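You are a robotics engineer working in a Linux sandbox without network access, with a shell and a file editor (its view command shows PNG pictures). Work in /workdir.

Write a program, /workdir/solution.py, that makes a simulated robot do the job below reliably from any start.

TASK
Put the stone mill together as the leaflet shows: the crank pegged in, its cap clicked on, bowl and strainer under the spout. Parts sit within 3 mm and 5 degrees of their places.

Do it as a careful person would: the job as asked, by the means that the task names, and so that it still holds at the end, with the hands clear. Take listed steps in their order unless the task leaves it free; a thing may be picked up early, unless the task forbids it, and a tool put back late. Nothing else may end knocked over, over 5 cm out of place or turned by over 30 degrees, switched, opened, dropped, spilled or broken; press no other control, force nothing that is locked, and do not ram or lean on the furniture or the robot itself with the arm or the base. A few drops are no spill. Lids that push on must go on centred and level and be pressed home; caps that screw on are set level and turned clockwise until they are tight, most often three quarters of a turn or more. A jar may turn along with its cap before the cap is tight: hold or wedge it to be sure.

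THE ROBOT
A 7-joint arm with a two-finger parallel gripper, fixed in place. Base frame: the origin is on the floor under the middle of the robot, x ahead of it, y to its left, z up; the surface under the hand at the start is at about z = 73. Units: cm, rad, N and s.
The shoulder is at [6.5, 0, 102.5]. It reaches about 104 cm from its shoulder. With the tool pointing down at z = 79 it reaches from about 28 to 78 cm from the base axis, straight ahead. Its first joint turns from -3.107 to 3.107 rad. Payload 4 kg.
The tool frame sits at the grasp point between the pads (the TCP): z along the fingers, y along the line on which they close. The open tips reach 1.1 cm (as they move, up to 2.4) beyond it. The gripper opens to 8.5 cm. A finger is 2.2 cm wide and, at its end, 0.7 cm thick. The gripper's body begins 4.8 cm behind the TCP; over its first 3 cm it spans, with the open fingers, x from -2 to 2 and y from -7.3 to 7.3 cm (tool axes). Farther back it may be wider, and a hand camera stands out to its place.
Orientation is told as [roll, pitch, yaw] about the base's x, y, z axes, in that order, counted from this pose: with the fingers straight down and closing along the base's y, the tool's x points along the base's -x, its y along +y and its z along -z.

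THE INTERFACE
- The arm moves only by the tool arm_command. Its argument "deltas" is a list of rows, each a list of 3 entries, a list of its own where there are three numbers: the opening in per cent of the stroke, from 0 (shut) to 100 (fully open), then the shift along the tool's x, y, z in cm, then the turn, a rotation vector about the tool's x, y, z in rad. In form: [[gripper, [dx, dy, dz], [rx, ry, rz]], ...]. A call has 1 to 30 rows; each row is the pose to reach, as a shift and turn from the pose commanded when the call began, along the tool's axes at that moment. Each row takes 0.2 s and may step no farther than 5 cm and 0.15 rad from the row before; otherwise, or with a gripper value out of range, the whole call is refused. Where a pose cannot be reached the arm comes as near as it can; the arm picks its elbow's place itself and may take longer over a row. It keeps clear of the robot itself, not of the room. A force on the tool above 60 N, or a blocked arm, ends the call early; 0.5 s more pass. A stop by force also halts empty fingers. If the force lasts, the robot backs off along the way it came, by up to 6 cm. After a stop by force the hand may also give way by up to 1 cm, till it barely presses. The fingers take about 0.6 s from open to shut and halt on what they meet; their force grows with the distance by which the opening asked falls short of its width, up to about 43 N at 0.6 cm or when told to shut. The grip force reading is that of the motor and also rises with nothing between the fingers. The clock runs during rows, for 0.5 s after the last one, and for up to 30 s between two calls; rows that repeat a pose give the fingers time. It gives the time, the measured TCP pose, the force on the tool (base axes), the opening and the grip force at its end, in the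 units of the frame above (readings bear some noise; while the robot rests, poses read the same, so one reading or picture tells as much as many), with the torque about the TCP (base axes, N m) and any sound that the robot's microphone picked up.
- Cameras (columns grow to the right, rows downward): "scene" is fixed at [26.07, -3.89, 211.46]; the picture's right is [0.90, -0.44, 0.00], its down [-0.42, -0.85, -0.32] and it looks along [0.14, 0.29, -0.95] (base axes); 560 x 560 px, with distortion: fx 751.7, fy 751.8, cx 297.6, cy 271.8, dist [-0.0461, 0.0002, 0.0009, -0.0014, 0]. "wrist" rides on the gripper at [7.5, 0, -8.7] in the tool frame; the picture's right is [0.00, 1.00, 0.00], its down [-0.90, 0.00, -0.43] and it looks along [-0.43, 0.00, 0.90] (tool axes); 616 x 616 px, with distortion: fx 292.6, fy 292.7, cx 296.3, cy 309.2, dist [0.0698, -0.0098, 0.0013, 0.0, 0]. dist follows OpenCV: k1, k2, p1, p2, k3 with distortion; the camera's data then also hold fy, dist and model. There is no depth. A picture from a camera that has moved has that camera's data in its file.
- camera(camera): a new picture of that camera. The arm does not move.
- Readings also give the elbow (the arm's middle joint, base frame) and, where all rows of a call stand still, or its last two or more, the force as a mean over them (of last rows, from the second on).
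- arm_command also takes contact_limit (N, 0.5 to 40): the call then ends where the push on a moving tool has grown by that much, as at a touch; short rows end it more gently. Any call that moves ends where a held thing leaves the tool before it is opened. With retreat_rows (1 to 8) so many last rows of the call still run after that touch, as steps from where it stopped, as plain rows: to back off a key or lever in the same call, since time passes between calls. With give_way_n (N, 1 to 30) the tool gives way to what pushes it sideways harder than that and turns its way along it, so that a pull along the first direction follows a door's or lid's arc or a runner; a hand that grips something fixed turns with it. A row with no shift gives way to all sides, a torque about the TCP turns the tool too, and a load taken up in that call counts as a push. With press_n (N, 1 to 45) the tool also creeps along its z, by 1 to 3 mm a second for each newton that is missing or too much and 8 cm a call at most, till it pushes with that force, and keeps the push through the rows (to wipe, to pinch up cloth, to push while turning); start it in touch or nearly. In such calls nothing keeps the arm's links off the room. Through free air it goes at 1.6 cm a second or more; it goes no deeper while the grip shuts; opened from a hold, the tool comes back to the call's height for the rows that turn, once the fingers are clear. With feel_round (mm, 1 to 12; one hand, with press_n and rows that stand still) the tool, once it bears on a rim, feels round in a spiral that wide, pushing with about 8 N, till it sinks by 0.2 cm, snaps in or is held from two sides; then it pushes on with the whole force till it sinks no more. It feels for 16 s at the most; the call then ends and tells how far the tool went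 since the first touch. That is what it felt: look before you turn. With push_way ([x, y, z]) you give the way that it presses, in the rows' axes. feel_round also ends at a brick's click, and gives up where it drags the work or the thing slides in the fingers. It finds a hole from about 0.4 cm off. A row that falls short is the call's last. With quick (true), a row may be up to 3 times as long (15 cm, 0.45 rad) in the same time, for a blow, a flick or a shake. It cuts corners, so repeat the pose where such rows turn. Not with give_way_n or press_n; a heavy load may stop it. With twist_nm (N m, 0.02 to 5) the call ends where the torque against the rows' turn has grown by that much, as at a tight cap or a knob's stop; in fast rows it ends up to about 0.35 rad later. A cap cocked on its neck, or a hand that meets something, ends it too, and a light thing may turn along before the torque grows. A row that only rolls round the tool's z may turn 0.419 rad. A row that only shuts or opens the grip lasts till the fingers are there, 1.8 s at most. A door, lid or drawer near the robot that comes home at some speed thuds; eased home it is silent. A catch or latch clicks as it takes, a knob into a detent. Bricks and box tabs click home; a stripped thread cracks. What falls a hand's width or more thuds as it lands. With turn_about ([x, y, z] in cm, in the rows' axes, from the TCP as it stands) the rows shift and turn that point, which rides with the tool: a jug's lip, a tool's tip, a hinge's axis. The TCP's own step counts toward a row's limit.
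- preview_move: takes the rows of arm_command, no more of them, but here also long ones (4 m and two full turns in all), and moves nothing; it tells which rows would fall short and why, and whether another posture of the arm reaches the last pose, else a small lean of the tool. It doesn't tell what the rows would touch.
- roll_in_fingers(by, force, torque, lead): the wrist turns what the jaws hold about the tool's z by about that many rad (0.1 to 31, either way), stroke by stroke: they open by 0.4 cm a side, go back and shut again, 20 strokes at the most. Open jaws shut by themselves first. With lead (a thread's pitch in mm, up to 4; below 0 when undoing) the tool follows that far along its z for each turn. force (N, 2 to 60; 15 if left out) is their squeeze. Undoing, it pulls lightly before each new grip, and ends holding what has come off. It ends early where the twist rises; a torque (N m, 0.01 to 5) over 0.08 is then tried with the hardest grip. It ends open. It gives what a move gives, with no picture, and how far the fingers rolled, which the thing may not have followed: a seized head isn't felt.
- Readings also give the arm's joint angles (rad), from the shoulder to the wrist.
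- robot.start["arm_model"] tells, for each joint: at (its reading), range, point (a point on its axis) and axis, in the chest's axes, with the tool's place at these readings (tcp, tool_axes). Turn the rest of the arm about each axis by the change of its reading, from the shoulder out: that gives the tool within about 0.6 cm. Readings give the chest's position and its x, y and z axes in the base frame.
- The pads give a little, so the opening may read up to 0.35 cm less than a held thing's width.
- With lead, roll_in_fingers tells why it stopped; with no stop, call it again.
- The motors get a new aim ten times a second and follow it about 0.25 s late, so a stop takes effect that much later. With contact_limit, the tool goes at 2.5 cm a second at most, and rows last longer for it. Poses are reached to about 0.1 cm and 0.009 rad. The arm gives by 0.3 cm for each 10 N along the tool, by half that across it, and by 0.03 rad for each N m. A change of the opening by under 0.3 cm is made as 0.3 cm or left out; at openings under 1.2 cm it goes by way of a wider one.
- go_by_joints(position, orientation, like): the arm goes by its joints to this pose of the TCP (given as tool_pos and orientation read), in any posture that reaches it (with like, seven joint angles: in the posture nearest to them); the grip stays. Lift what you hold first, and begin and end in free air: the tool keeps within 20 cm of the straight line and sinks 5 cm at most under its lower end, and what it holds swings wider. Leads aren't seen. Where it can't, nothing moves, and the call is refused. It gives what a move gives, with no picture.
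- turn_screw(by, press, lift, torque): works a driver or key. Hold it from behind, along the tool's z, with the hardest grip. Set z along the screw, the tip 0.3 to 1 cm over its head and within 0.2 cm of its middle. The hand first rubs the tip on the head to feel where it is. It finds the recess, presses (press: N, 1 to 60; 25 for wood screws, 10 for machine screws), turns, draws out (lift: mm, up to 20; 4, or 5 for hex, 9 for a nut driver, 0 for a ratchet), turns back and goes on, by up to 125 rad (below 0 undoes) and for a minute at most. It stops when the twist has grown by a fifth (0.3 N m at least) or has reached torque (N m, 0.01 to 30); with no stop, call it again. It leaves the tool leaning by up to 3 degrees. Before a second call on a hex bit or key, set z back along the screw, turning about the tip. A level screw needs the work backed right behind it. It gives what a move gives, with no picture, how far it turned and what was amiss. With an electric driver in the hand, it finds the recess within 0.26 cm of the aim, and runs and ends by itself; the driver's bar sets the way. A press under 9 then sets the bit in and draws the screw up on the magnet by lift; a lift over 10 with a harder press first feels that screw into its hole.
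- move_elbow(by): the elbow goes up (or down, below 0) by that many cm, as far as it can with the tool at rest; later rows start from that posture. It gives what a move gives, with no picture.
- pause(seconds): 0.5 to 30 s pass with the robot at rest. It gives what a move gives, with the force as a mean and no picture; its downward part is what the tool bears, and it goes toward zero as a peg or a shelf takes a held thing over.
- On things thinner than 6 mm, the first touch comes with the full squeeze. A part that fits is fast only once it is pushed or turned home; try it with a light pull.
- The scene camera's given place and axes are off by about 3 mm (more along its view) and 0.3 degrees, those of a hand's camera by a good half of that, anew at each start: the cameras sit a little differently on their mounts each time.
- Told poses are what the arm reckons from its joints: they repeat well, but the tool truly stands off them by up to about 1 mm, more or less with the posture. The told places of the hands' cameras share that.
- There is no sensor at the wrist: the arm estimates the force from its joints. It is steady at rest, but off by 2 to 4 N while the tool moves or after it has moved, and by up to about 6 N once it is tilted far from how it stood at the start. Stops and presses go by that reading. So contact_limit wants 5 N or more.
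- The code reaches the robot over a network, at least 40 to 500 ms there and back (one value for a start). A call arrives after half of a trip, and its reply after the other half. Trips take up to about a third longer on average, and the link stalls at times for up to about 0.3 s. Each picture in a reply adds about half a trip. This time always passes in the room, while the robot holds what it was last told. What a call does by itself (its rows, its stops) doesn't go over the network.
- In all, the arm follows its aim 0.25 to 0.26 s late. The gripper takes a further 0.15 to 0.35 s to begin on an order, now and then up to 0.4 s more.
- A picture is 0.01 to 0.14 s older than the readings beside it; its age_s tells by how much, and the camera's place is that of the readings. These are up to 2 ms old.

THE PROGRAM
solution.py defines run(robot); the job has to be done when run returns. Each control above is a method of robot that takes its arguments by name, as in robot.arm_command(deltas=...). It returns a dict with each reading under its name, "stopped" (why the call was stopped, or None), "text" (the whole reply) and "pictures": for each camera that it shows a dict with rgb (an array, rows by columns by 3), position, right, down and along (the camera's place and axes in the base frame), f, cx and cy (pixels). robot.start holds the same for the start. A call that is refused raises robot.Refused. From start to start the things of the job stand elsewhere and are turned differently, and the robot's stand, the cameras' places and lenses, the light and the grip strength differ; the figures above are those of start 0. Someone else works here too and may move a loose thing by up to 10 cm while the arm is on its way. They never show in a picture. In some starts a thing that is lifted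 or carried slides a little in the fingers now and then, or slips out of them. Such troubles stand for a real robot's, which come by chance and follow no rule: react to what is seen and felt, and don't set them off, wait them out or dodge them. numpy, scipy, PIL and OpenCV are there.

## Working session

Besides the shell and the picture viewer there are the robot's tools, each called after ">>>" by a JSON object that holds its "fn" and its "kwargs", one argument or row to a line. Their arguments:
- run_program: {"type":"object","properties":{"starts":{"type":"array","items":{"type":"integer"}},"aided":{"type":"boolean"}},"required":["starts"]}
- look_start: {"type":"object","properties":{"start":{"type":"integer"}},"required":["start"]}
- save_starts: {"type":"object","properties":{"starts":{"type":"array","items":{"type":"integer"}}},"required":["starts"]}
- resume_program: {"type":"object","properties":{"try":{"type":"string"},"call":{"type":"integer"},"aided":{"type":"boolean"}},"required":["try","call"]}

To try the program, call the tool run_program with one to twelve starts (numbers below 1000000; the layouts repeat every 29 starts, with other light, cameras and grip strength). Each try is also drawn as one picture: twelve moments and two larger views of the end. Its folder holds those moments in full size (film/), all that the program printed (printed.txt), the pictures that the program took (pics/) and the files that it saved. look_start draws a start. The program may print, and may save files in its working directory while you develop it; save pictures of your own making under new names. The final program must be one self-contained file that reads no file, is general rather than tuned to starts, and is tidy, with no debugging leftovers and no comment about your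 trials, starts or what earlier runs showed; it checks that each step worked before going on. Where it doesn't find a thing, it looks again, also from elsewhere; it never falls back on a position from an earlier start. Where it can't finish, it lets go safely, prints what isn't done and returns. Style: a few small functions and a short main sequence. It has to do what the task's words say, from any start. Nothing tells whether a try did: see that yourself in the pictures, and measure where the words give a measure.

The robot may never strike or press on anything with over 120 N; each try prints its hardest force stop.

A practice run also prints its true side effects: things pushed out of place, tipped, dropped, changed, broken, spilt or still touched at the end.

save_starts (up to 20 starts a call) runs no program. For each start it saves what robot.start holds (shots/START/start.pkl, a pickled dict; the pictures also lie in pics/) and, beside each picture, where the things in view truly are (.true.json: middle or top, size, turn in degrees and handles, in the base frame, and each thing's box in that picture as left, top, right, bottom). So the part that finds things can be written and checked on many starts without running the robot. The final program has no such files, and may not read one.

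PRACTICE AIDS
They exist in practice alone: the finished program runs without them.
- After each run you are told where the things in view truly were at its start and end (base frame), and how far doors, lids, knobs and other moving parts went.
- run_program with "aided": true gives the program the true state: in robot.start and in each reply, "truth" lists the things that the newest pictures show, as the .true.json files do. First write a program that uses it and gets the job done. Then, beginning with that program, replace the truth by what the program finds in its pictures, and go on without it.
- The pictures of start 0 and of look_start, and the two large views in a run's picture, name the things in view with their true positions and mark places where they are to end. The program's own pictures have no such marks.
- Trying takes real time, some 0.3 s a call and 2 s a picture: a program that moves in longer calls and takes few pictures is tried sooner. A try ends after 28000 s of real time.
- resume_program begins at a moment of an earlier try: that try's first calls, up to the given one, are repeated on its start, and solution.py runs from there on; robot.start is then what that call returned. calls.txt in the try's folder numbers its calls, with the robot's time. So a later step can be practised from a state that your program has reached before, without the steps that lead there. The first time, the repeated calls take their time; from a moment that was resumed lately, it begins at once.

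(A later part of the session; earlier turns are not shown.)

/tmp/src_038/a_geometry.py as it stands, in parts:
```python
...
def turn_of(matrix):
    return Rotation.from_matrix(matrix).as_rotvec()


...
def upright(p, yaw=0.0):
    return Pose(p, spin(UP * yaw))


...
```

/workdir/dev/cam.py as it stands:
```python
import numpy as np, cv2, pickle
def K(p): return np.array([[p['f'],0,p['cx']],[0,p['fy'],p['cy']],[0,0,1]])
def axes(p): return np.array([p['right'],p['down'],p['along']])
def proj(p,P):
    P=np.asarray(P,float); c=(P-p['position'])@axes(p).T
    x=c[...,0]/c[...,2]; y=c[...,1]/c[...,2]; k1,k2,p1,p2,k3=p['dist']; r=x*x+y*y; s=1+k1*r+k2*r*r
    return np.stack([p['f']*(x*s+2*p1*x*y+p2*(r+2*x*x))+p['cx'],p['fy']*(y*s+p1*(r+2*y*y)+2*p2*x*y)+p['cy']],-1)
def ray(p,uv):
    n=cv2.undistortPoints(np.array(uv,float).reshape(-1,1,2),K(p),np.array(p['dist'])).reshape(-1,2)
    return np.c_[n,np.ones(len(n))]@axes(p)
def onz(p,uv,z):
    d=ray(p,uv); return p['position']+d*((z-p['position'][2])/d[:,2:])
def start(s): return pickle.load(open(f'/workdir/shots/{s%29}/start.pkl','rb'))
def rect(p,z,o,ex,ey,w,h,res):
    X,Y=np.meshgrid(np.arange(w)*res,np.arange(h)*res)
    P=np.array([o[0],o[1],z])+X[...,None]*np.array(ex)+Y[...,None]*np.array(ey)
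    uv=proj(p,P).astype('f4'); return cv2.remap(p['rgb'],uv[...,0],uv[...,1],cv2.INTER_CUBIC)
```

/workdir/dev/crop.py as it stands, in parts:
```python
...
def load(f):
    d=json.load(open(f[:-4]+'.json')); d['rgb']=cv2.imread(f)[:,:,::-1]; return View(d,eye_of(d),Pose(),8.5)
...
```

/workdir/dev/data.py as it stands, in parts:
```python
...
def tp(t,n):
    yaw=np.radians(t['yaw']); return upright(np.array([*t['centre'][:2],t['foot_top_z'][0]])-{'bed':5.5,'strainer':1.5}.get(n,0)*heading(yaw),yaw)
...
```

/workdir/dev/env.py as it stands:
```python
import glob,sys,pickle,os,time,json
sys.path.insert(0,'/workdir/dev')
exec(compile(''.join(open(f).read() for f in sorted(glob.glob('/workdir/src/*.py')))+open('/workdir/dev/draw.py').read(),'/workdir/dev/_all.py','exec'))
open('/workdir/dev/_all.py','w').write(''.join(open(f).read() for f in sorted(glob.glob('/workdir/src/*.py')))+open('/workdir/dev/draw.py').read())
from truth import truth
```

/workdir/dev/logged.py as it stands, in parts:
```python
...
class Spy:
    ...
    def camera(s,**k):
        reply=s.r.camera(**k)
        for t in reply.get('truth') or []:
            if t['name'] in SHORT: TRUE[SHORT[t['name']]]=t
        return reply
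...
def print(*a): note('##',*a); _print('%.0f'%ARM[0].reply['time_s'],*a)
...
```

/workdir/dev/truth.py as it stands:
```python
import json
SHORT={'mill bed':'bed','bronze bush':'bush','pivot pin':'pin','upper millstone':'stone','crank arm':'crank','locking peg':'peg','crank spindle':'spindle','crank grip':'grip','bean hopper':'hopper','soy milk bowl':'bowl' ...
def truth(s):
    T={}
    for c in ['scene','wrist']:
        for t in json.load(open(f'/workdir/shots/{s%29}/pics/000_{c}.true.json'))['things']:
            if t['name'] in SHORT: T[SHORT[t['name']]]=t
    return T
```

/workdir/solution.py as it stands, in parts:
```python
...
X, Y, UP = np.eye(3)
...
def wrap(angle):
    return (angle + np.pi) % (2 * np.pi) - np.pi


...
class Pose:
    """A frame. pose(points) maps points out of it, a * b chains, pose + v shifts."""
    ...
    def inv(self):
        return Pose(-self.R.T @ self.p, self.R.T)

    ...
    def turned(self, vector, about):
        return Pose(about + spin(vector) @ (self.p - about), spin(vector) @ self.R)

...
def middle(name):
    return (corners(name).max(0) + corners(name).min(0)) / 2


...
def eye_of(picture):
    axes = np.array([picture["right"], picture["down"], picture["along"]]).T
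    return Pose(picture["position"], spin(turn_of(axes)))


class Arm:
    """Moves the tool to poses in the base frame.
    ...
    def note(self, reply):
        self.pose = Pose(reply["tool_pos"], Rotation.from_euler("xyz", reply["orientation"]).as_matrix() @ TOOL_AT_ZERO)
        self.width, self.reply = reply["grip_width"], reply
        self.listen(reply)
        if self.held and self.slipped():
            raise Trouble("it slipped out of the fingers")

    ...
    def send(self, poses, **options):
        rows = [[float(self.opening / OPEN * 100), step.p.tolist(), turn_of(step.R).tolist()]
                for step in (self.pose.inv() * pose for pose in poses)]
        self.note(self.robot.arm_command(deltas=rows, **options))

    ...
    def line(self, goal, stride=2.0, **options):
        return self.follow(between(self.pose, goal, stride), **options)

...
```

View /workdir/runs/039_start102/film.png

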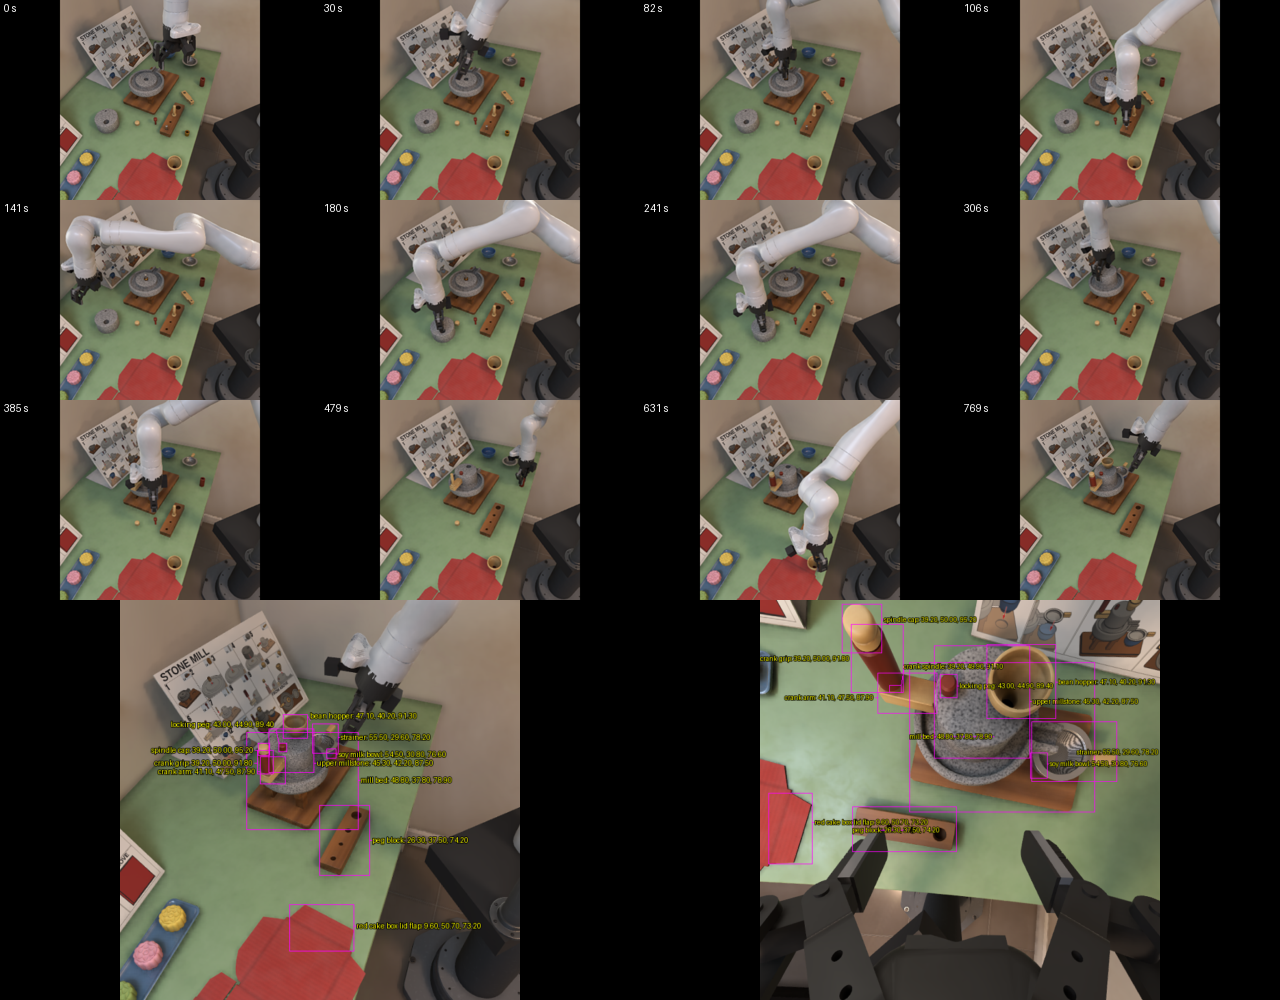

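```bash
cd /workdir; cp solution.py /tmp/solution_039.py; cp -r src /tmp/src_039; cat dev/data.py | head -40; cat dev/snap.py; cat > dev/t31.py <<'E'
from data import *
for run in sys.argv[1:]:
    D=pickle.load(open(f'/workdir/runs/{run}/looks.pkl','rb')); L=D['looks']
    idx=[i for i,l in enumerate(L) if 'hopper' in l['seats'] and 'bowl' not in l['seats'] and l['held']]
    if len(idx)<3: continue
    i=idx[-2]; l,n=L[i],L[i+1]; T=l['true']; tb=tp(T['bed'],'bed'); bed=Pose(*n['poses']['bed']); tool=Pose(*l['tool']); bowl=tool*Pose(*n['held'])
    R=bed.R; fin=L[-1]['true']
    eb=(bowl(middle('bowl'))-T['bowl']['centre'])@R; ebed=(bed(middle('bed'))-T['bed']['centre'])@R
    last=Pose(*D['poses']['bed']); 
    off=tp(fin['bed'],'bed').inv()(np.array(fin['bowl']['centre']))-[14.7,0,3.6]
    print(run[-2:],'bowl err',eb,'tilt',T['bowl']['tilt'],'bed err',ebed,'dyaw*9 %.2f'%(9.2*wrap(bed.yaw-last.yaw)),'site err',((Pose(*l['site'])(middle('bed'))-T['bed']['centre'])@R)[:2],'pred',(ebed-eb)[:2],'final',off[:2],'toolx',(tool.R[:,0]@R).round(1),'z',(tool.R[:,2]@R).round(1))
E
cd dev; python3 t31.py $(ls ../runs | grep -E '^03[1248]') | sed 's/0\././g'
```

```text
from env import *
from cam import start
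from truth import SHORT
NOMINAL_MOUNT = Pose([7.54, 0, -8.82], [[0, -0.903, -0.4297], [1, 0, 0], [0, -0.4297, 0.903]])
def tp(t,n):
    yaw=np.radians(t['yaw']); return upright(np.array([*t['centre'][:2],t['foot_top_z'][0]])-{'bed':5.5,'strainer':1.5}.get(n,0)*heading(yaw),yaw)
def eye_of(c): return Pose(c['position'],spin(turn_of(np.array([c["right"], c["down"], c["along"]]).T)))
def survey_data(s):
    L=pickle.load(open(f'/workdir/runs/008_start{s}/log.pkl','rb')); w=L[0][1]; m=calibrate([l[0] for l in L[:3]],NOMINAL_MOUNT,w)
    T={n:tp(t,n) for n,t in truth(s).items() if n in SHAPES}
    for l in L[:5]:
        for t in l[6] or []:
            n=SHORT.get(t['name'])
            if n in SHAPES: T[n]=tp(t,n)
    return [View(l[0],eye_of(l[0])*NOMINAL_MOUNT.inv(),m,w) for l in L],T
from data import *
def snap(run,t=None):
    """(bench, views up to time t, last look record)"""
    D=pickle.load(open(f'/workdir/runs/{run}/looks.pkl','rb')); files=sorted(glob.glob(f'/workdir/runs/{run}/pics/*_wrist.png'),key=lambda f:int(os.path.basename(f).split('_')[0]))[1:]
    L=[(l,f) for l,f in zip(D['looks'],files) if t is None or l['t']<=t+.6]
    b=Bench(); b.table=Pose(*D['table']); b.half_length=D['half']; b.azimuth=D['azimuth']; b.ground=D['ground'].astype('f4'); l=L[-1][0]
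    b.poses={n:Pose(*p) for n,p in l['poses'].items()}; b.mounted|=set(l.get('seats',())); b.site=Pose(*l['site']) if 'site' in l else b.poses.get('bed')
    def view(k):
        l,f=L[k]; d=json.load(open(f[:-4]+'.json')); d['rgb']=cv2.imread(f)[:,:,::-1]
        return View(d,Pose(*l['tool']),Pose(*D['mount']),l['width'])
    return b,view,l
55 bowl err [.06 .2  .01] tilt 1 bed err [ .15  .2  -.01] dyaw*9 .02 site err [.05 .1 ] pred [ .09 -.  ] final [.06 .21] toolx [-.5  .9 -. ] z [-.1 -.1 -1. ]
56 bowl err [-.14 -.04 -.25] tilt 1 bed err [ .03 -.01 -.14] dyaw*9 .01 site err [.11 .04] pred [.17 .03] final [.28 .12] toolx [.5 .9 . ] z [-.1  .1 -1. ]
57 bowl err [-.17  .09 -.02] tilt 1 bed err [-.21 -.01  .03] dyaw*9 .01 site err [-.17 -.02] pred [-.04 -.09] final [-.13 -.03] toolx [ .7  .7 -. ] z [-.1  .1 -1. ]
59 bowl err [ .2   .04 -.1 ] tilt 1 bed err [ .12  .07 -.13] dyaw*9 -.00 site err [.13 .15] pred [-.08  .03] final [ .06 -.  ] toolx [.2 1.  . ] z [-.2  .  -1. ]
60 bowl err [-.15  .11 -.07] tilt 2 bed err [-.29  .08 -.09] dyaw*9 .00 site err [-.25  .12] pred [-.15 -.03] final [-.2   .16] toolx [.4 .9 . ] z [-.1  .1 -1. ]
61 bowl err [-.08  .07 -.07] tilt 1 bed err [-.17  .07 -.12] dyaw*9 -.01 site err [-.03  .19] pred [-.09  .  ] final [-.22  .07] toolx [.5 .9 . ] z [-.1  .1 -1. ]
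63 bowl err [ .15 -.02 -.11] tilt 1 bed err [ .15  .07 -.  ] dyaw*9 -.02 site err [.06 .08] pred [.   .08] final [.21 .12] toolx [-.6  .8  . ] z [-.1 -.1 -1. ]
67 bowl err [ .03  .16 -.01] tilt 1 bed err [ .03  .15 -.08] dyaw*9 -.00 site err [.08 .14] pred [ .   -.01] final [.  .1] toolx [.3 1.  . ] z [-.2  .1 -1. ]
69 bowl err [-.13  .09  .  ] tilt 2 bed err [-.29  .03 -.11] dyaw*9 -.02 site err [-.29  .03] pred [-.17 -.06] final [-.21  .07] toolx [.4 .9 . ] z [-.1  .1 -1. ]
70 bowl err [-.12 -.03  .05] tilt 1 bed err [-.05 -.05  .02] dyaw*9 .02 site err [-.01 -.13] pred [ .07 -.02] final [-.01 -.18] toolx [ .5 -.8  .2] z [-.  -.2 -1. ]
95 bowl err [ .07  .08 -.05] tilt 1 bed err [ .01  .08 -.02] dyaw*9 .00 site err [.01 .09] pred [-.06  .  ] final [. .] toolx [.4 .9 . ] z [-.1  .1 -1. ]
97 bowl err [ .02 -.13 -.08] tilt 1 bed err [ .13 -.24 -.05] dyaw*9 .01 site err [ .18 -.08] pred [ .11 -.11] final [ .14 -.23] toolx [.6 .8 . ] z [-.1  .1 -1. ]
71 bowl err [.02 .03 .04] tilt 1 bed err [-.07 -.03 -.03] dyaw*9 .00 site err [ .07 -.06] pred [-.09 -.05] final [-.12 -.07] toolx [.5 .9 . ] z [-.1  .1 -1. ]
72 bowl err [-.    .11 -.04] tilt 2 bed err [-.07  .17 -.02] dyaw*9 .01 site err [-.1   .16] pred [-.06  .06] final [-.13  .25] toolx [.5 .9 . ] z [-.1  .1 -1. ]
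74 bowl err [-.18 -.1  -.04] tilt 1 bed err [-.23 -.06 -.09] dyaw*9 -.00 site err [-.07 -.06] pred [-.05  .04] final [-.16 -.02] toolx [.6 .8 . ] z [-.1  .1 -1. ]
75 bowl err [ .03 -.09 -.02] tilt 1 bed err [-.07 -.18 -.11] dyaw*9 .02 site err [-.02 -.12] pred [-.09 -.1 ] final [-.12 -.08] toolx [.2 1.  . ] z [-.2  .  -1. ]
79 bowl err [-.18  .11 -.18] tilt 0 bed err [-.11  .12 -.09] dyaw*9 .00 site err [-.07  .15] pred [.07 .02] final [-.1  .1] toolx [.1 1.  . ] z [-.2  .  -1. ]
80 bowl err [-.01  .14 -.12] tilt 1 bed err [-.08  .19 -.11] dyaw*9 .02 site err [-.03  .14] pred [-.07  .04] final [-.07  .18] toolx [ .3  1.  -. ] z [-.2  .  -1. ]
81 bowl err [-.07 -.04 -.12] tilt 1 bed err [-.23 -.04 -.18] dyaw*9 -.01 site err [-.11 -.03] pred [-.16 -.  ] final [-.21 -.02] toolx [ .4  .9 -. ] z [-.2  .1 -1. ]
82 bowl err [ .07  .13 -.02] tilt 1 bed err [-.01  .07 -.08] dyaw*9 .01 site err [-.05  .08] pred [-.08 -.06] final [-.02  .12] toolx [ .5 -.8  .3] z [ .  -.4 -.9]
83 bowl err [-.17 -.11 -.08] tilt 2 bed err [-.26 -.06 -.12] dyaw*9 -.01 site err [-.2  -.08] pred [-.09  .05] final [-.26 -.08] toolx [.3 1.  . ] z [-.2  .  -1. ]
84 bowl err [ .11 -.14 -.01] tilt 1 bed err [ .16 -.15 -.07] dyaw*9 -.00 site err [ .17 -.13] pred [ .05 -.01] final [ .2  -.07] toolx [-.7  .7 -. ] z [-.1 -.1 -1. ]
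85 bowl err [ .02 -.04 -.04] tilt 1 bed err [-.07 -.05 -.11] dyaw*9 -.00 site err [-.04 -.01] pred [-.09 -.01] final [-.01 -.02] toolx [.4 .9 . ] z [-.2  .1 -1. ]
86 bowl err [-.08  .01 -.13] tilt 2 bed err [-.17 -.02 -.13] dyaw*9 .01 site err [-.01  .04] pred [-.08 -.03] final [-.07 -.12] toolx [.7 .7 . ] z [-.1  .1 -1. ]
87 bowl err [-.21 -.13 -.35] tilt 2 bed err [-.01 -.11 -.18] dyaw*9 .00 site err [ .05 -.02] pred [.2  .02] final [.23 .02] toolx [.3 1.  . ] z [-.2  .  -1. ]
91 bowl err [ .1   .16 -.05] tilt 1 bed err [-.02  .21 -.14] dyaw*9 -.01 site err [.11 .18] pred [-.13  .05] final [-.01  .16] toolx [.4 .9 . ] z [-.1  .1 -1. ]
93 bowl err [-.   -.1  -.14] tilt 2 bed err [-.13 -.15 -.15] dyaw*9 .00 site err [ .02 -.19] pred [-.13 -.06] final [-.15 -.16] toolx [.7 .8 . ] z [-.1  .1 -1. ]
94 bowl err [ .11 -.05 -.07] tilt 1 bed err [ .21 -.05 -.07] dyaw*9 -.01 site err [ .2 -. ] pred [.1  .01] final [ .19 -.07] toolx [.1 1.  . ] z [-.2  .  -1. ]
```

```bash
cd /workdir; cat > dev/t32.py <<'E'
from data import *
import re
for run in sys.argv[1:]:
    D=pickle.load(open(f'/workdir/runs/{run}/looks.pkl','rb')); L=D['looks']
    idx=[i for i,l in enumerate(L) if 'hopper' in l['seats'] and 'bowl' not in l['seats'] and l['held']]
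    i=idx[-2]; l,n,m=L[i],L[i+1],L[i+2]; bed=Pose(*n['poses']['bed']); held=Pose(*n['held']); tool=Pose(*n['tool'])
    b=bed.inv()*tool*held; goal=bed*upright([14.7,0,1.55],b.yaw)*held.inv()
    print(run[-2:],'after push, old held: foot',b.p-[14.7,0,1.55],'turn',np.degrees(turn_of((bed.inv()*tool*held).R@upright([0,0,0],b.yaw).R.T)).round(2),'tcp off',(tool.p-goal.p)@bed.R, 'new',bed.inv()(Pose(*m['poses']['bowl']).p)-[14.7,0,1.55])
    for x in open(f'/workdir/runs/{run}/trace.txt'):
        t=float(x.split()[1])
        if l['t']-.5<t<n['t']+.5:
            a=[np.array(s.split(),float) for s in re.findall(r'\[([-\d. ]+)\]',x)]
            print('     ',t,(a[0]-goal.p)@bed.R,'F',a[1]@bed.R,'contact' in x)
E
cd dev; python3 t32.py 031_start55 038_start80 038_start91 038_start83 038_start87 038_start84 038_start93| sed 's/0\././g'
```

```text
55 after push, old held: foot [ .    .15 -.13] turn [-.17 -.06 -.  ] tcp off [-.    .16 -.13] new [ .    .15 -.04]
      622.0 [ 2.47 -.04  .96] F [ .85 -.28 -.5 ] False
      624.0 [ 2.41 -.09  1.03] F [.99 .14 .2 ] False
      625.3 [ .08 -.07  .88] F [ .57 -.28 -.4 ] False
      627.9 [-.04  .04 -.14] F [ .35 -.78  3.6 ] False
80 after push, old held: foot [ .03  .15 -.06] turn [-.03  .16 -.  ] tcp off [ .04  .15 -.07] new [.03 .15 .05]
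      627.1 [ 2.61 -.16  1.07] F [-2.46 -1.47  .7 ] False
      629.1 [ 2.55 -.12  .97] F [-.89  .95  2.5 ] False
      63.4 [-.02 -.01  .97] F [-.85  .03  .8 ] False
      633.2 [ .07  .07 -.07] F [ .72 -1.51  1.7 ] True
91 after push, old held: foot [ .12  .18 -.05] turn [ .01  .16 -.  ] tcp off [ .13  .18 -.06] new [.07 .16 .02]
      573.7 [ 2.42 -.18  1.01] F [ .19 -1.98 -.  ] False
      575.6 [ 2.5  -.21  .93] F [-.08 -2.55  .5 ] False
      576.8 [-.03  .    .98] F [ .6  -1.54  .2 ] False
      579.5 [ .13  .03 -.07] F [ .79 -.48  2.7 ] True
83 after push, old held: foot [-.1  -.12 -.04] turn [-.18  .4  -.  ] tcp off [-.07 -.11 -.06] new [-.09 -.12  .06]
      629.7 [2.65 .11 1.02] F [1.29 1.79 .4 ] False
      632.3 [2.65 .11 1.03] F [1.29 1.79 .4 ] False
      633.8 [ .09 -.02  .91] F [ 1.06  1.06 -.  ] False
      636.8 [ .03 -.01 -.05] F [1.23 1.72 2.2 ] True
87 after push, old held: foot [ .03  .01 -.23] turn [.22 .06 .  ] tcp off [ .04 -.01 -.24] new [ .01  .   -.17]
      548.9 [2.4  .   1.05] F [-.27  .76 -.9 ] False
      55.5 [2.51 .05 1.  ] F [-.42  .89 -1.4 ] False
      551.6 [.03 .02 .92] F [-.89  .5  -.5 ] False
      554.2 [ .02  .06 -.21] F [.49 .11 .9 ] False
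84 after push, old held: foot [ .11 -.1  -.09] turn [-.21  .1  -.  ] tcp off [ .12 -.08 -.11] new [ .12 -.14 -.02]
      778.5 [2.38 .12 1.06] F [ 1.2  -.64 -1.2 ] False
      78.7 [2.39 .13 1.03] F [ 1.13 -.57 -1.2 ] False
      782.1 [ .02 -.03  .82] F [ 1.84 -.28 -.4 ] False
      784.7 [ .02  .06 -.11] F [2.83 .99 2.39] False
93 after push, old held: foot [ .03 -.1  -.13] turn [.23 .05 .  ] tcp off [ .03 -.12 -.15] new [ .01 -.11  .02]
      607.3 [2.61 .13 1.04] F [ 1.78  .76 -.2 ] False
      608.9 [2.54 .06 1.02] F [ 1.29  1.12 -.4 ] False
      61.2 [-.04 -.    .84] F [ 1.94  2.45 -.31] False
      612.6 [ .08 -.03 -.14] F [1.22 1.19 3.1 ] False
```

```bash
cd /workdir; cat > dev/t33.py <<'E'
from data import *
import re
for run in sys.argv[1:]:
    D=pickle.load(open(f'/workdir/runs/{run}/looks.pkl','rb')); L=D['looks']
    TR={}
    for x in open(f'/workdir/runs/{run}/trace.txt'):
        TR[round(float(x.split()[1]),1)]=np.array(re.findall(r'\[([-\d. ]+)\]',x)[0].split(),float)
    d=[];w=[]
    for l in L:
        k=min(TR,key=lambda t:abs(t-l['t'])); tool=Pose(*l['tool']); w.append(tool.p-TR[k]); d.append(w[-1]@tool.R)
    d=np.array(d); w=np.array(w)
    print(run,'tool frame mean',np.median(d,0),'sd',d.std(0),' world mean',np.median(w,0),'sd',w.std(0))
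    if run==sys.argv[1]: print(d[:25])
E
cd dev; python3 t33.py 038_start91 031_start55 038_start80 038_start83 038_start87 038_start84 038_start93; cat ../runs/038_start91/pics/000_wrist.json; ls ../runs/038_start91/pics | head -8;  cat ../runs/038_start91/pics/004_wrist.json
```

```text
038_start91 tool frame mean [0.14 0.02 0.01] sd [0.04 0.05 0.03]  world mean [0.12 0.09 0.  ] sd [0.05 0.04 0.03]
[[ 0.2   0.02  0.05]
 [ 0.14  0.05  0.07]
 [ 0.2  -0.02  0.03]
 [ 0.21 -0.03  0.05]
 [ 0.19  0.05  0.03]
 [ 0.16 -0.   -0.01]
 [ 0.16  0.01 -0.02]
 [ 0.15 -0.01  0.02]
 [ 0.14 -0.01  0.03]
 [ 0.14  0.03  0.03]
 [ 0.16 -0.01 -0.  ]
 [ 0.15 -0.01 -0.01]
 [ 0.15  0.06 -0.03]
 [ 0.13  0.04 -0.03]
 [ 0.16  0.03  0.04]
 [ 0.16  0.02  0.04]
 [ 0.16  0.02 -0.02]
 [ 0.15  0.03  0.01]
 [ 0.14 -0.01 -0.01]
 [ 0.13  0.07  0.02]
 [ 0.14  0.05  0.01]
 [ 0.1   0.04 -0.03]
 [ 0.14  0.07  0.01]
 [ 0.03  0.03  0.01]
 [ 0.04  0.05  0.01]]
031_start55 tool frame mean [ 0.03  0.1  -0.03] sd [0.03 0.04 0.02]  world mean [ 0.08 -0.06  0.03] sd [0.05 0.04 0.02]
038_start80 tool frame mean [0.1  0.01 0.01] sd [0.04 0.04 0.02]  world mean [0.08 0.08 0.01] sd [0.03 0.03 0.02]
038_start83 tool frame mean [-0.1 -0.1 -0. ] sd [0.04 0.03 0.02]  world mean [-0.13  0.02  0.  ] sd [0.04 0.05 0.02]
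038_start87 tool frame mean [-0.04  0.05  0.03] sd [0.03 0.03 0.02]  world mean [-0.   -0.07 -0.03] sd [0.03 0.03 0.02]
038_start84 tool frame mean [-0.14 -0.03 -0.01] sd [0.04 0.06 0.02]  world mean [-0.13 -0.05  0.  ] sd [0.03 0.06 0.03]
038_start93 tool frame mean [-0.11 -0.01 -0.01] sd [0.03 0.03 0.02]  world mean [-0.1  -0.05  0.  ] sd [0.03 0.04 0.02]
{"position": [40.44, 25.72, 114.42], "right": [0.0003, 1.0, -0.0017], "down": [0.9025, 0.0005, 0.4306], "along": [0.4306, -0.0016, -0.9025], "f": 292.6, "cx": 296.3, "cy": 309.2, "fy": 292.7, "dist": [0.0698, -0.0098, 0.0013, 0.0, 0], "model": "radial", "age_s": 0.025}000_scene.json
000_scene.png
000_wrist.json
000_wrist.png
004_wrist.json
004_wrist.png
006_wrist.json
006_wrist.png
{"position": [32.28, 24.95, 117.04], "right": [0.6874, -0.7263, 0.0073], "down": [-0.7263, -0.6873, 0.0115], "along": [-0.0034, -0.0133, -0.9999], "f": 292.6, "cx": 296.3, "cy": 309.2, "fy": 292.7, "dist": [0.0698, -0.0098, 0.0013, 0.0, 0], "model": "radial", "age_s": 0.047}
```

```bash
cd /workdir; cat src/*.py > solution.py; cat >> solution.py <<'E'

def run(robot):
    np.set_printoptions(precision=3,suppress=True,linewidth=200)
    arm=Arm(robot); print('start',robot.start['tool_pos'],robot.start['orientation'],'mount',arm.told_mount.p,turn_of(arm.told_mount.R))
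    def cmp(tag):
        p=arm.pose; r=robot.camera(camera='wrist'); m=p.inv()*eye_of(r['pictures']['wrist'])
        print(tag,'mount',m.p,turn_of(m.R@arm.told_mount.R.T),'cam',r['pictures']['wrist']['position'],'read',arm.reply['tool_pos'],arm.reply['orientation'],r.get('tool_pos'))
        return r
    r=cmp('first'); print(list(r.keys()),r['text'])
    for k in range(2): arm.note(robot.pause(seconds=1)); cmp('pause')
    arm.send([arm.pose]*2); cmp('still')
    arm.line(arm.pose+UP*3); cmp('up'); arm.note(robot.pause(seconds=1)); cmp('pause')
    for k in range(4): arm.line(arm.pose.turned(UP*(.7 if k<2 else -.7),arm.pose.p)); cmp('turn')
    for v in (X*4,-X*4,-Y*5,Y*5): arm.line(arm.pose+v); cmp('shift'); arm.note(robot.pause(seconds=1)); cmp('pause')
E
```

```text
(no output)
```

>>> {"fn": "run_program", "kwargs": {
  "starts": [91,84],
  "aided": true
}}

```text
start 91: the program ran to its end; ended at 32 s after 35 calls; force stops 0; side effects: none; picture: runs/040_start91/film.png
truly, at the start (base frame, cm): mill bed middle [54.6, 38.0, 78.9], turned -46.0 degrees; bronze bush middle [49.7, 19.7, 74.1], turned 58.0 degrees; pivot pin middle [31.6, 39.9, 75.6], turned -41.0 degrees; upper millstone middle [43.4, 62.7, 75.7], turned 76.0 degrees; crank arm middle [33.7, 25.9, 74.0], turned -59.0 degrees; locking peg middle [36.9, 55.7, 75.1], turned 170.0 degrees; crank spindle middle [38.0, 34.4, 77.7], turned -41.0 degrees; crank grip middle [45.1, 14.5, 75.5], turned 138.0 degrees; bean hopper middle [16.9, 42.4, 75.3], turned -23.0 degrees; soy milk bowl middle [77.6, 21.8, 75.1], turned 58.0 degrees; strainer middle [63.1, 8.3, 74.4], turned -111.0 degrees; spindle cap middle [38.8, 18.9, 73.7], turned -110.0 degrees; peg block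 middle [36.9, 35.3, 74.2], turned -41.0 degrees
truly, at the end (base frame, cm): mill bed middle [54.6, 38.0, 78.9], turned -46.0 degrees; bronze bush middle [49.7, 19.7, 74.1], turned 58.0 degrees; pivot pin middle [31.6, 39.9, 75.6], turned -41.0 degrees; upper millstone middle [43.4, 62.7, 75.7], turned 76.0 degrees; crank arm middle [33.7, 25.9, 74.0], turned -59.0 degrees; locking peg middle [36.9, 55.7, 75.1], turned 170.0 degrees; crank spindle middle [38.0, 34.4, 77.7], turned -41.0 degrees; crank grip middle [45.1, 14.5, 75.5], turned 138.0 degrees; bean hopper middle [16.9, 42.4, 75.3], turned -23.0 degrees; soy milk bowl middle [77.6, 21.8, 75.1], turned 58.0 degrees; strainer middle [63.1, 8.3, 74.4], turned -111.0 degrees; spindle cap middle [38.8, 18.9, 73.7], turned -110.0 degrees; peg block middle [36.9, 35.3, 74.2], turned -41.0 degrees
   1.542]
first mount [ 7.43  0.   -8.85] [0.    0.001 0.001] cam [ 40.44  25.69 114.42] read [47.87, 25.69, 105.57] [0.0, 0.0, 0.0] None
['stopped', 'text', 'taken', 'truth', 'pictures'] taken
pause mount [ 7.43  0.02 -8.85] [-0. -0.  0.] cam [ 40.45  25.69 114.42] read [47.88, 25.67, 105.57] [0.0, 0.0, 0.0] None
pause mount [ 7.43  0.03 -8.85] [-0. -0.  0.] cam [ 40.45  25.7  114.42] read [47.88, 25.67, 105.57] [0.0, 0.0, 0.0] None
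still mount [ 7.43  0.03 -8.85] [ 0. -0.  0.] cam [ 40.45  25.7  114.42] read [47.88, 25.67, 105.57] [0.0, 0.0, 0.0] None
up mount [ 7.51  0.06 -8.86] [-0. -0.  0.] cam [ 40.39  25.71 117.39] read [47.9, 25.65, 108.53] [0.0, 0.0, 0.0] None
pause mount [ 7.5   0.06 -8.85] [ 0. -0.  0.] cam [ 40.4   25.71 117.39] read [47.9, 25.65, 108.54] [0.0, 0.0, 0.0] None
turn mount [ 7.442  0.001 -8.855] [-0.001  0.001  0.   ] cam [ 42.19  20.87 117.35] read [47.9, 25.67, 108.51] [0.001, -0.002, 0.698] None
turn mount [ 7.437 -0.054 -8.872] [-0.002  0.002 -0.001] cam [ 45.59  18.48 117.25] read [47.72, 25.67, 108.43] [0.003, -0.007, 1.272] None
turn mount [ 7.43   0.004 -8.872] [ 0.001 -0.    -0.001] cam [ 41.39  21.62 117.24] read [47.7, 25.66, 108.42] [-0.005, -0.007, 0.576] None
turn mount [ 7.427  0.014 -8.877] [0.    0.    0.001] cam [ 40.25  26.66 117.24] read [47.69, 25.66, 108.43] [-0.004, -0.009, -0.127] None
shift mount [ 7.428  0.044 -8.842] [-0.    -0.002  0.001] cam [ 44.32  26.68 117.19] read [51.74, 25.66, 108.4] [-0.004, -0.007, -0.126] None
pause mount [ 7.43   0.042 -8.847] [-0.     0.     0.001] cam [ 44.29  26.67 117.19] read [51.73, 25.65, 108.41] [-0.004, -0.009, -0.126] None
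shift mount [ 7.465  0.15  -8.868] [-0.001 -0.    -0.   ] cam [ 40.26  26.75 117.23] read [47.72, 25.61, 108.43] [-0.004, -0.009, -0.127] None
pause mount [ 7.435  0.081 -8.858] [-0.     0.     0.001] cam [ 40.27  26.75 117.22] read [47.71, 25.69, 108.43] [-0.004, -0.009, -0.126] None
shift mount [ 7.419  0.033 -8.827] [-0.001 -0.     0.001] cam [ 40.29  21.66 117.19] read [47.72, 20.65, 108.43] [-0.004, -0.009, -0.126] None
pause mount [ 7.41   0.044 -8.837] [-0.     0.     0.001] cam [ 40.3   21.68 117.19] read [47.72, 20.66, 108.42] [-0.004, -0.009, -0.126] None
shift mount [ 7.452  0.041 -8.838] [-0.002  0.     0.001] cam [ 40.3   26.71 117.24] read [47.76, 25.67, 108.47] [-0.006, -0.009, -0.126] None
pause mount [ 7.452  0.059 -8.848] [-0.     0.     0.001] cam [ 40.3   26.69 117.25] read [47.76, 25.65, 108.47] [-0.004, -0.009, -0.126] None

start 84: the program ran to its end; ended at 38 s after 35 calls; force stops 0; side effects: none; picture: runs/040_start84/film.png
truly, at the start (base frame, cm): mill bed middle [51.5, 36.1, 78.9], turned -135.0 degrees; bronze bush middle [33.9, 46.8, 74.1], turned -75.0 degrees; pivot pin middle [19.4, 41.5, 75.6], turned -47.0 degrees; upper millstone middle [40.3, 64.1, 75.7], turned -37.0 degrees; crank arm middle [38.1, 50.9, 74.0], turned -54.0 degrees; locking peg middle [15.7, 35.7, 75.1], turned -148.0 degrees; crank spindle middle [25.1, 35.3, 77.7], turned -47.0 degrees; crank grip middle [30.6, 40.1, 75.5], turned 35.0 degrees; bean hopper middle [8.2, 41.8, 75.6], turned 60.0 degrees; soy milk bowl middle [66.0, 22.5, 75.1], turned -141.0 degrees; strainer middle [54.5, 10.2, 74.4], turned 56.0 degrees; spindle cap middle [20.2, 30.6, 73.7], turned -69.0 degrees; peg block middle [24.2, 36.4, 74.2], turned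 -47.0 degrees; red cake box lid flap middle [11.5, 43.2, 73.1], turned to -0.0 degrees (shut 90.0, open 0.0); red cake box left lid wing middle [13.9, 56.0, 73.1], turned to 0.0 degrees (shut 90.0, open 0.0); red cake box lid middle [6.2, 51.2, 73.1], turned to -0.0 degrees (shut 90.0, open 0.0)
truly, at the end (base frame, cm): mill bed middle [51.5, 36.1, 78.9], turned -135.0 degrees; bronze bush middle [33.9, 46.8, 74.1], turned -75.0 degrees; pivot pin middle [19.4, 41.5, 75.6], turned -47.0 degrees; upper millstone middle [40.3, 64.1, 75.7], turned -37.0 degrees; crank arm middle [38.1, 50.9, 74.0], turned -54.0 degrees; locking peg middle [15.7, 35.7, 75.1], turned -148.0 degrees; crank spindle middle [25.1, 35.3, 77.7], turned -47.0 degrees; crank grip middle [30.6, 40.1, 75.5], turned 35.0 degrees; bean hopper middle [8.2, 41.8, 75.6], turned 60.0 degrees; soy milk bowl middle [66.0, 22.5, 75.1], turned -141.0 degrees; strainer middle [54.5, 10.2, 74.4], turned 56.0 degrees; spindle cap middle [20.2, 30.6, 73.7], turned -69.0 degrees; peg block middle [24.2, 36.4, 74.2], turned -47.0 degrees; red cake box lid flap middle [11.5, 43.2, 73.1], turned to -0.0 degrees (shut 90.0, open 0.0); red cake box left lid wing middle [13.9, 56.0, 73.1], turned to 0.0 degrees (shut 90.0, open 0.0); red cake box lid middle [6.2, 51.2, 73.1], turned to -0.0 degrees (shut 90.0, open 0.0)
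truly, parts that move: red cake box lid flap turns from 90 (shut) to 0 (open) degrees: -0 at the start, -0 to -0 on the way, -0 at the end; red cake box left lid wing turns from 90 (shut) to 0 (open) degrees: 0 at the start, 0 to 0 on the way, 0 at the end; red cake box lid turns from 90 (shut) to 0 (open) degrees: -0 at the start, -0 to -0 on the way, -0 at the end
42]
first mount [ 7.59  -0.005 -8.85 ] [ 0.  0. -0.] cam [ 12.16  41.49 113.97] read [19.75, 41.51, 105.12] [0.0, 0.0, 0.002] None
['stopped', 'text', 'taken', 'truth', 'pictures'] taken
pause mount [ 7.59  0.   -8.86] [ 0.    -0.    -0.002] cam [ 12.18  41.5  113.98] read [19.77, 41.5, 105.12] [0.0, 0.0, 0.0] None
pause mount [ 7.59   0.015 -8.86 ] [0. 0. 0.] cam [ 12.18  41.5  113.98] read [19.77, 41.5, 105.12] [0.0, 0.0, 0.002] None
still mount [ 7.59   0.015 -8.86 ] [ 0. -0.  0.] cam [ 12.18  41.5  113.98] read [19.77, 41.5, 105.12] [0.0, 0.0, 0.002] None
up mount [ 7.59  -0.025 -8.84 ] [ 0. -0.  0.] cam [ 12.16  41.46 116.99] read [19.75, 41.5, 108.15] [0.0, 0.0, 0.002] None
pause mount [ 7.59  -0.035 -8.85 ] [0. 0. 0.] cam [ 12.16  41.46 116.98] read [19.75, 41.51, 108.13] [0.0, 0.0, 0.002] None
turn mount [ 7.558  0.036 -8.865] [-0.     0.001 -0.001] cam [ 13.95  36.62 117.01] read [19.77, 41.47, 108.16] [0.003, -0.002, 0.696] None
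turn mount [ 7.564  0.083 -8.86 ] [-0.002 -0.     0.001] cam [ 18.4   34.09 116.95] read [19.77, 41.53, 108.09] [-0.002, 0.0, 1.402] None
turn mount [ 7.589  0.027 -8.87 ] [-0.002  0.001 -0.001] cam [ 13.93  36.69 117.  ] read [19.75, 41.56, 108.13] [-0.004, 0.0, 0.705] None
turn mount [ 7.607 -0.036 -8.877] [ 0.001  0.    -0.001] cam [ 12.2   41.5  116.98] read [19.78, 41.53, 108.08] [-0.005, 0.003, 0.005] None
shift mount [ 7.615 -0.03  -8.882] [ 0.001 -0.001 -0.001] cam [ 16.2   41.51 116.99] read [23.77, 41.48, 108.07] [-0.005, 0.005, -0.002] None
pause mount [ 7.577 -0.04  -8.887] [ 0.001  0.001 -0.001] cam [ 16.19  41.51 116.99] read [23.74, 41.49, 108.08] [-0.005, 0.003, -0.002] None
shift mount [ 7.577  0.    -8.887] [ 0.     0.001 -0.001] cam [ 12.23  41.5  117.  ] read [19.78, 41.44, 108.09] [-0.005, 0.003, -0.002] None
pause mount [ 7.597 -0.01  -8.887] [ 0.001  0.001 -0.001] cam [ 12.23  41.5  116.99] read [19.8, 41.45, 108.08] [-0.005, 0.003, -0.002] None
shift mount [ 7.597  0.011 -8.847] [ 0.     0.001 -0.001] cam [ 12.24  36.55 116.96] read [19.81, 36.48, 108.09] [-0.005, 0.003, -0.002] None
pause mount [ 7.587  0.001 -8.857] [ 0.001  0.001 -0.001] cam [ 12.24  36.56 116.96] read [19.8, 36.5, 108.08] [-0.005, 0.003, -0.002] None
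shift mount [ 7.605 -0.067 -8.849] [-0.001 -0.    -0.001] cam [ 12.2   41.51 116.95] read [19.77, 41.5, 108.07] [-0.007, 0.004, -0.002] None
pause mount [ 7.607 -0.029 -8.837] [ 0.001  0.001 -0.001] cam [ 12.2   41.5  116.96] read [19.78, 41.47, 108.1] [-0.005, 0.003, -0.002] None
```

```bash
cd /workdir && cat src/*.py > solution.py && md5sum solution.py /tmp/solution_039.py && wc -l src/*.py
```

```text
96723f1fcf94b2a29f362a02d87cecd0  solution.py
96723f1fcf94b2a29f362a02d87cecd0  /tmp/solution_039.py
  148 src/a_geometry.py
  157 src/b_things.py
  176 src/c_vision.py
  153 src/d_arm.py
  352 src/e_bench.py
  242 src/f_plan.py
  538 src/g_steps.py
 1766 total
```

```bash
cd /workdir && cat src/d_arm*.py
```

```text
# ---------------------------------------------------------------- the arm

SHOULDER = np.array([6.0, 0.0, 102.5])
UPPER_ARM, FOREARM, HAND = 42.08, 31.43, 31.0
LONGEST_SPAN = 72.9
TOOL_AT_ZERO = np.diag([-1.0, 1, -1])
OPEN = 8.5
MAST_AZIMUTH = 1.15  # Farther left than this, an upright upper arm would meet the head of the robot's mast.


class Trouble(Exception):
    """A step did not go as it should."""


class Failure(Exception):
    """The job cannot be finished."""


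def span_to(tool):
    return np.linalg.norm(tool(-HAND * UP) - SHOULDER)


def posture(tool):
    """Joint angles that reach this pose with the elbow up, or None."""
    wrist, span = tool(-HAND * UP) - SHOULDER, span_to(tool)
    if not 26 < span < LONGEST_SPAN:
        return None
    base = np.arctan2(wrist[1], wrist[0])
    elbow = np.arccos((span ** 2 - UPPER_ARM ** 2 - FOREARM ** 2) / (2 * UPPER_ARM * FOREARM))
    lift = np.arccos(wrist[2] / span) - np.arctan2(FOREARM * np.sin(elbow), UPPER_ARM + FOREARM * np.cos(elbow))
    R = (spin(UP * base) @ spin(Y * (lift + elbow))).T @ tool.R
    roll, bend, twist = np.arctan2(R[1, 2], R[0, 2]), np.arccos(R[2, 2]), np.arctan2(R[2, 1], R[2, 0])
    if bend > 1.95 or abs(roll) > 2.0 or abs(twist) > 2.85 or base > MAST_AZIMUTH + 0.05 and -0.05 < lift < 0.42:
        return None
    return [base, lift, 0.0, elbow, -roll, bend, twist]


def within_reach(tool):
    """The same TCP, with the wrist leaned toward the shoulder as far as that needs."""
    across = unit(np.cross(tool.p - SHOULDER, UP))
    for _ in range(200):
        if span_to(tool) < LONGEST_SPAN:
            break
        tool = tool.turned(across * 0.004, tool.p)
    return tool


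def to_polar(tool):
    """Radius, azimuth, height, lean (two numbers) and twist of the tool about the arm's base."""
    x, y, _ = tool.p - SHOULDER
    azimuth = np.arctan2(y, x)
    R = spin(-UP * azimuth) @ tool.R
    lean = unit(np.cross(-UP, R[:, 2])) * np.arccos(np.clip(-R[2, 2], -1, 1))
    return np.array([np.hypot(x, y), azimuth, tool.p[2], lean[0], lean[1], Pose(R=spin(-lean) @ R).yaw])


def from_polar(radius, azimuth, z, lean_x, lean_y, twist):
    R = spin(UP * azimuth) @ spin([lean_x, lean_y, 0]) @ hand([0, 0, 0], twist).R
    return Pose(SHOULDER * X + radius * heading(azimuth) + UP * z, R)


def between(start, goal, stride):
    """Poses on the straight way from start to goal, the goal included."""
    step = np.r_[goal.p - start.p, turn_of(goal.R @ start.R.T)]
    count = int(max(np.linalg.norm(step[:3]) / stride, np.linalg.norm(step[3:]) / 0.11)) + 1
    return [start.nudged(step * k / count) for k in range(1, count + 1)]


def eye_of(picture):
    axes = np.array([picture["right"], picture["down"], picture["along"]]).T
    return Pose(picture["position"], spin(turn_of(axes)))


class Arm:
    """Moves the tool to poses in the base frame.

    held: the pose of the part in the fingers, if there is one. clicked: whether something was heard to snap home.
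    """

    def __init__(self, robot):
        self.robot, self.opening, self.held, self.clicked = robot, OPEN, None, False
        self.note(robot.start)
        self.mount = self.told_mount = self.pose.inv() * eye_of(robot.start["pictures"]["wrist"])

    def listen(self, reply):
        self.clicked |= bool(re.search("heard.*(snap|click)", reply["text"]))

    def note(self, reply):
        self.pose = Pose(reply["tool_pos"], Rotation.from_euler("xyz", reply["orientation"]).as_matrix() @ TOOL_AT_ZERO)
        self.width, self.reply = reply["grip_width"], reply
        self.listen(reply)
        if self.held and self.slipped():
            raise Trouble("it slipped out of the fingers")

    def slipped(self):
        return "left the tool" in str(self.reply["stopped"]) or self.width < 0.1

    def send(self, poses, **options):
        rows = [[float(self.opening / OPEN * 100), step.p.tolist(), turn_of(step.R).tolist()]
                for step in (self.pose.inv() * pose for pose in poses)]
        self.note(self.robot.arm_command(deltas=rows, **options))

    def follow(self, poses, **options):
        """Runs through the poses and tells whether the arm got to the last one."""
        while poses:
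            rows = between(self.pose, poses[0], 4.5) + poses[1:]
            rows, poses = rows[:29], rows[29:]
            self.send(rows + rows[-1:], **options)
            if self.reply["stopped"] or np.linalg.norm(self.pose.p - rows[-1].p) > 1.5:
                return False
        return True

    def line(self, goal, stride=2.0, **options):
        return self.follow(between(self.pose, goal, stride), **options)

    def press(self, way, force, poses=()):
        poses = [self.pose, *poses]
        self.send(poses + poses[-1:] * 7, press_n=force, push_way=(way @ self.pose.R).tolist())

    def twisted(self):
        """Whether the wrist has flipped over, which leaves its joints little room."""
        roll, bend = self.reply["joint angles"][4:6]
        return bend < 0 or abs(roll) > 2.3

    def raise_elbow(self):
        """Brings the elbow back up if it has drifted aside."""
        if abs(wrap(self.reply["joint angles"][2])) > 0.6:
            with suppress(self.robot.Refused):
                self.note(self.robot.move_elbow(by=10))

    def swing(self, goal):
        """Goes to a pose in free air by the joints, with the elbow up."""
        angles = Rotation.from_matrix(goal.R @ TOOL_AT_ZERO).as_euler("xyz")
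        self.note(self.robot.go_by_joints(position=goal.p.tolist(), orientation=angles.tolist(),
                                          like=[float(a) for a in posture(goal)]))

    def grip(self, opening):
        self.opening = min(opening, OPEN)
        if opening:
            self.held = None
        self.send([self.pose] * 2)

    def picture(self):
        reply = self.robot.camera(camera="wrist")
        self.listen(reply)
        picture = reply["pictures"]["wrist"]
        self.pose = eye_of(picture) * self.told_mount.inv()
        return picture

    def look(self):
        return View(self.picture(), self.pose, self.mount, self.width)
```

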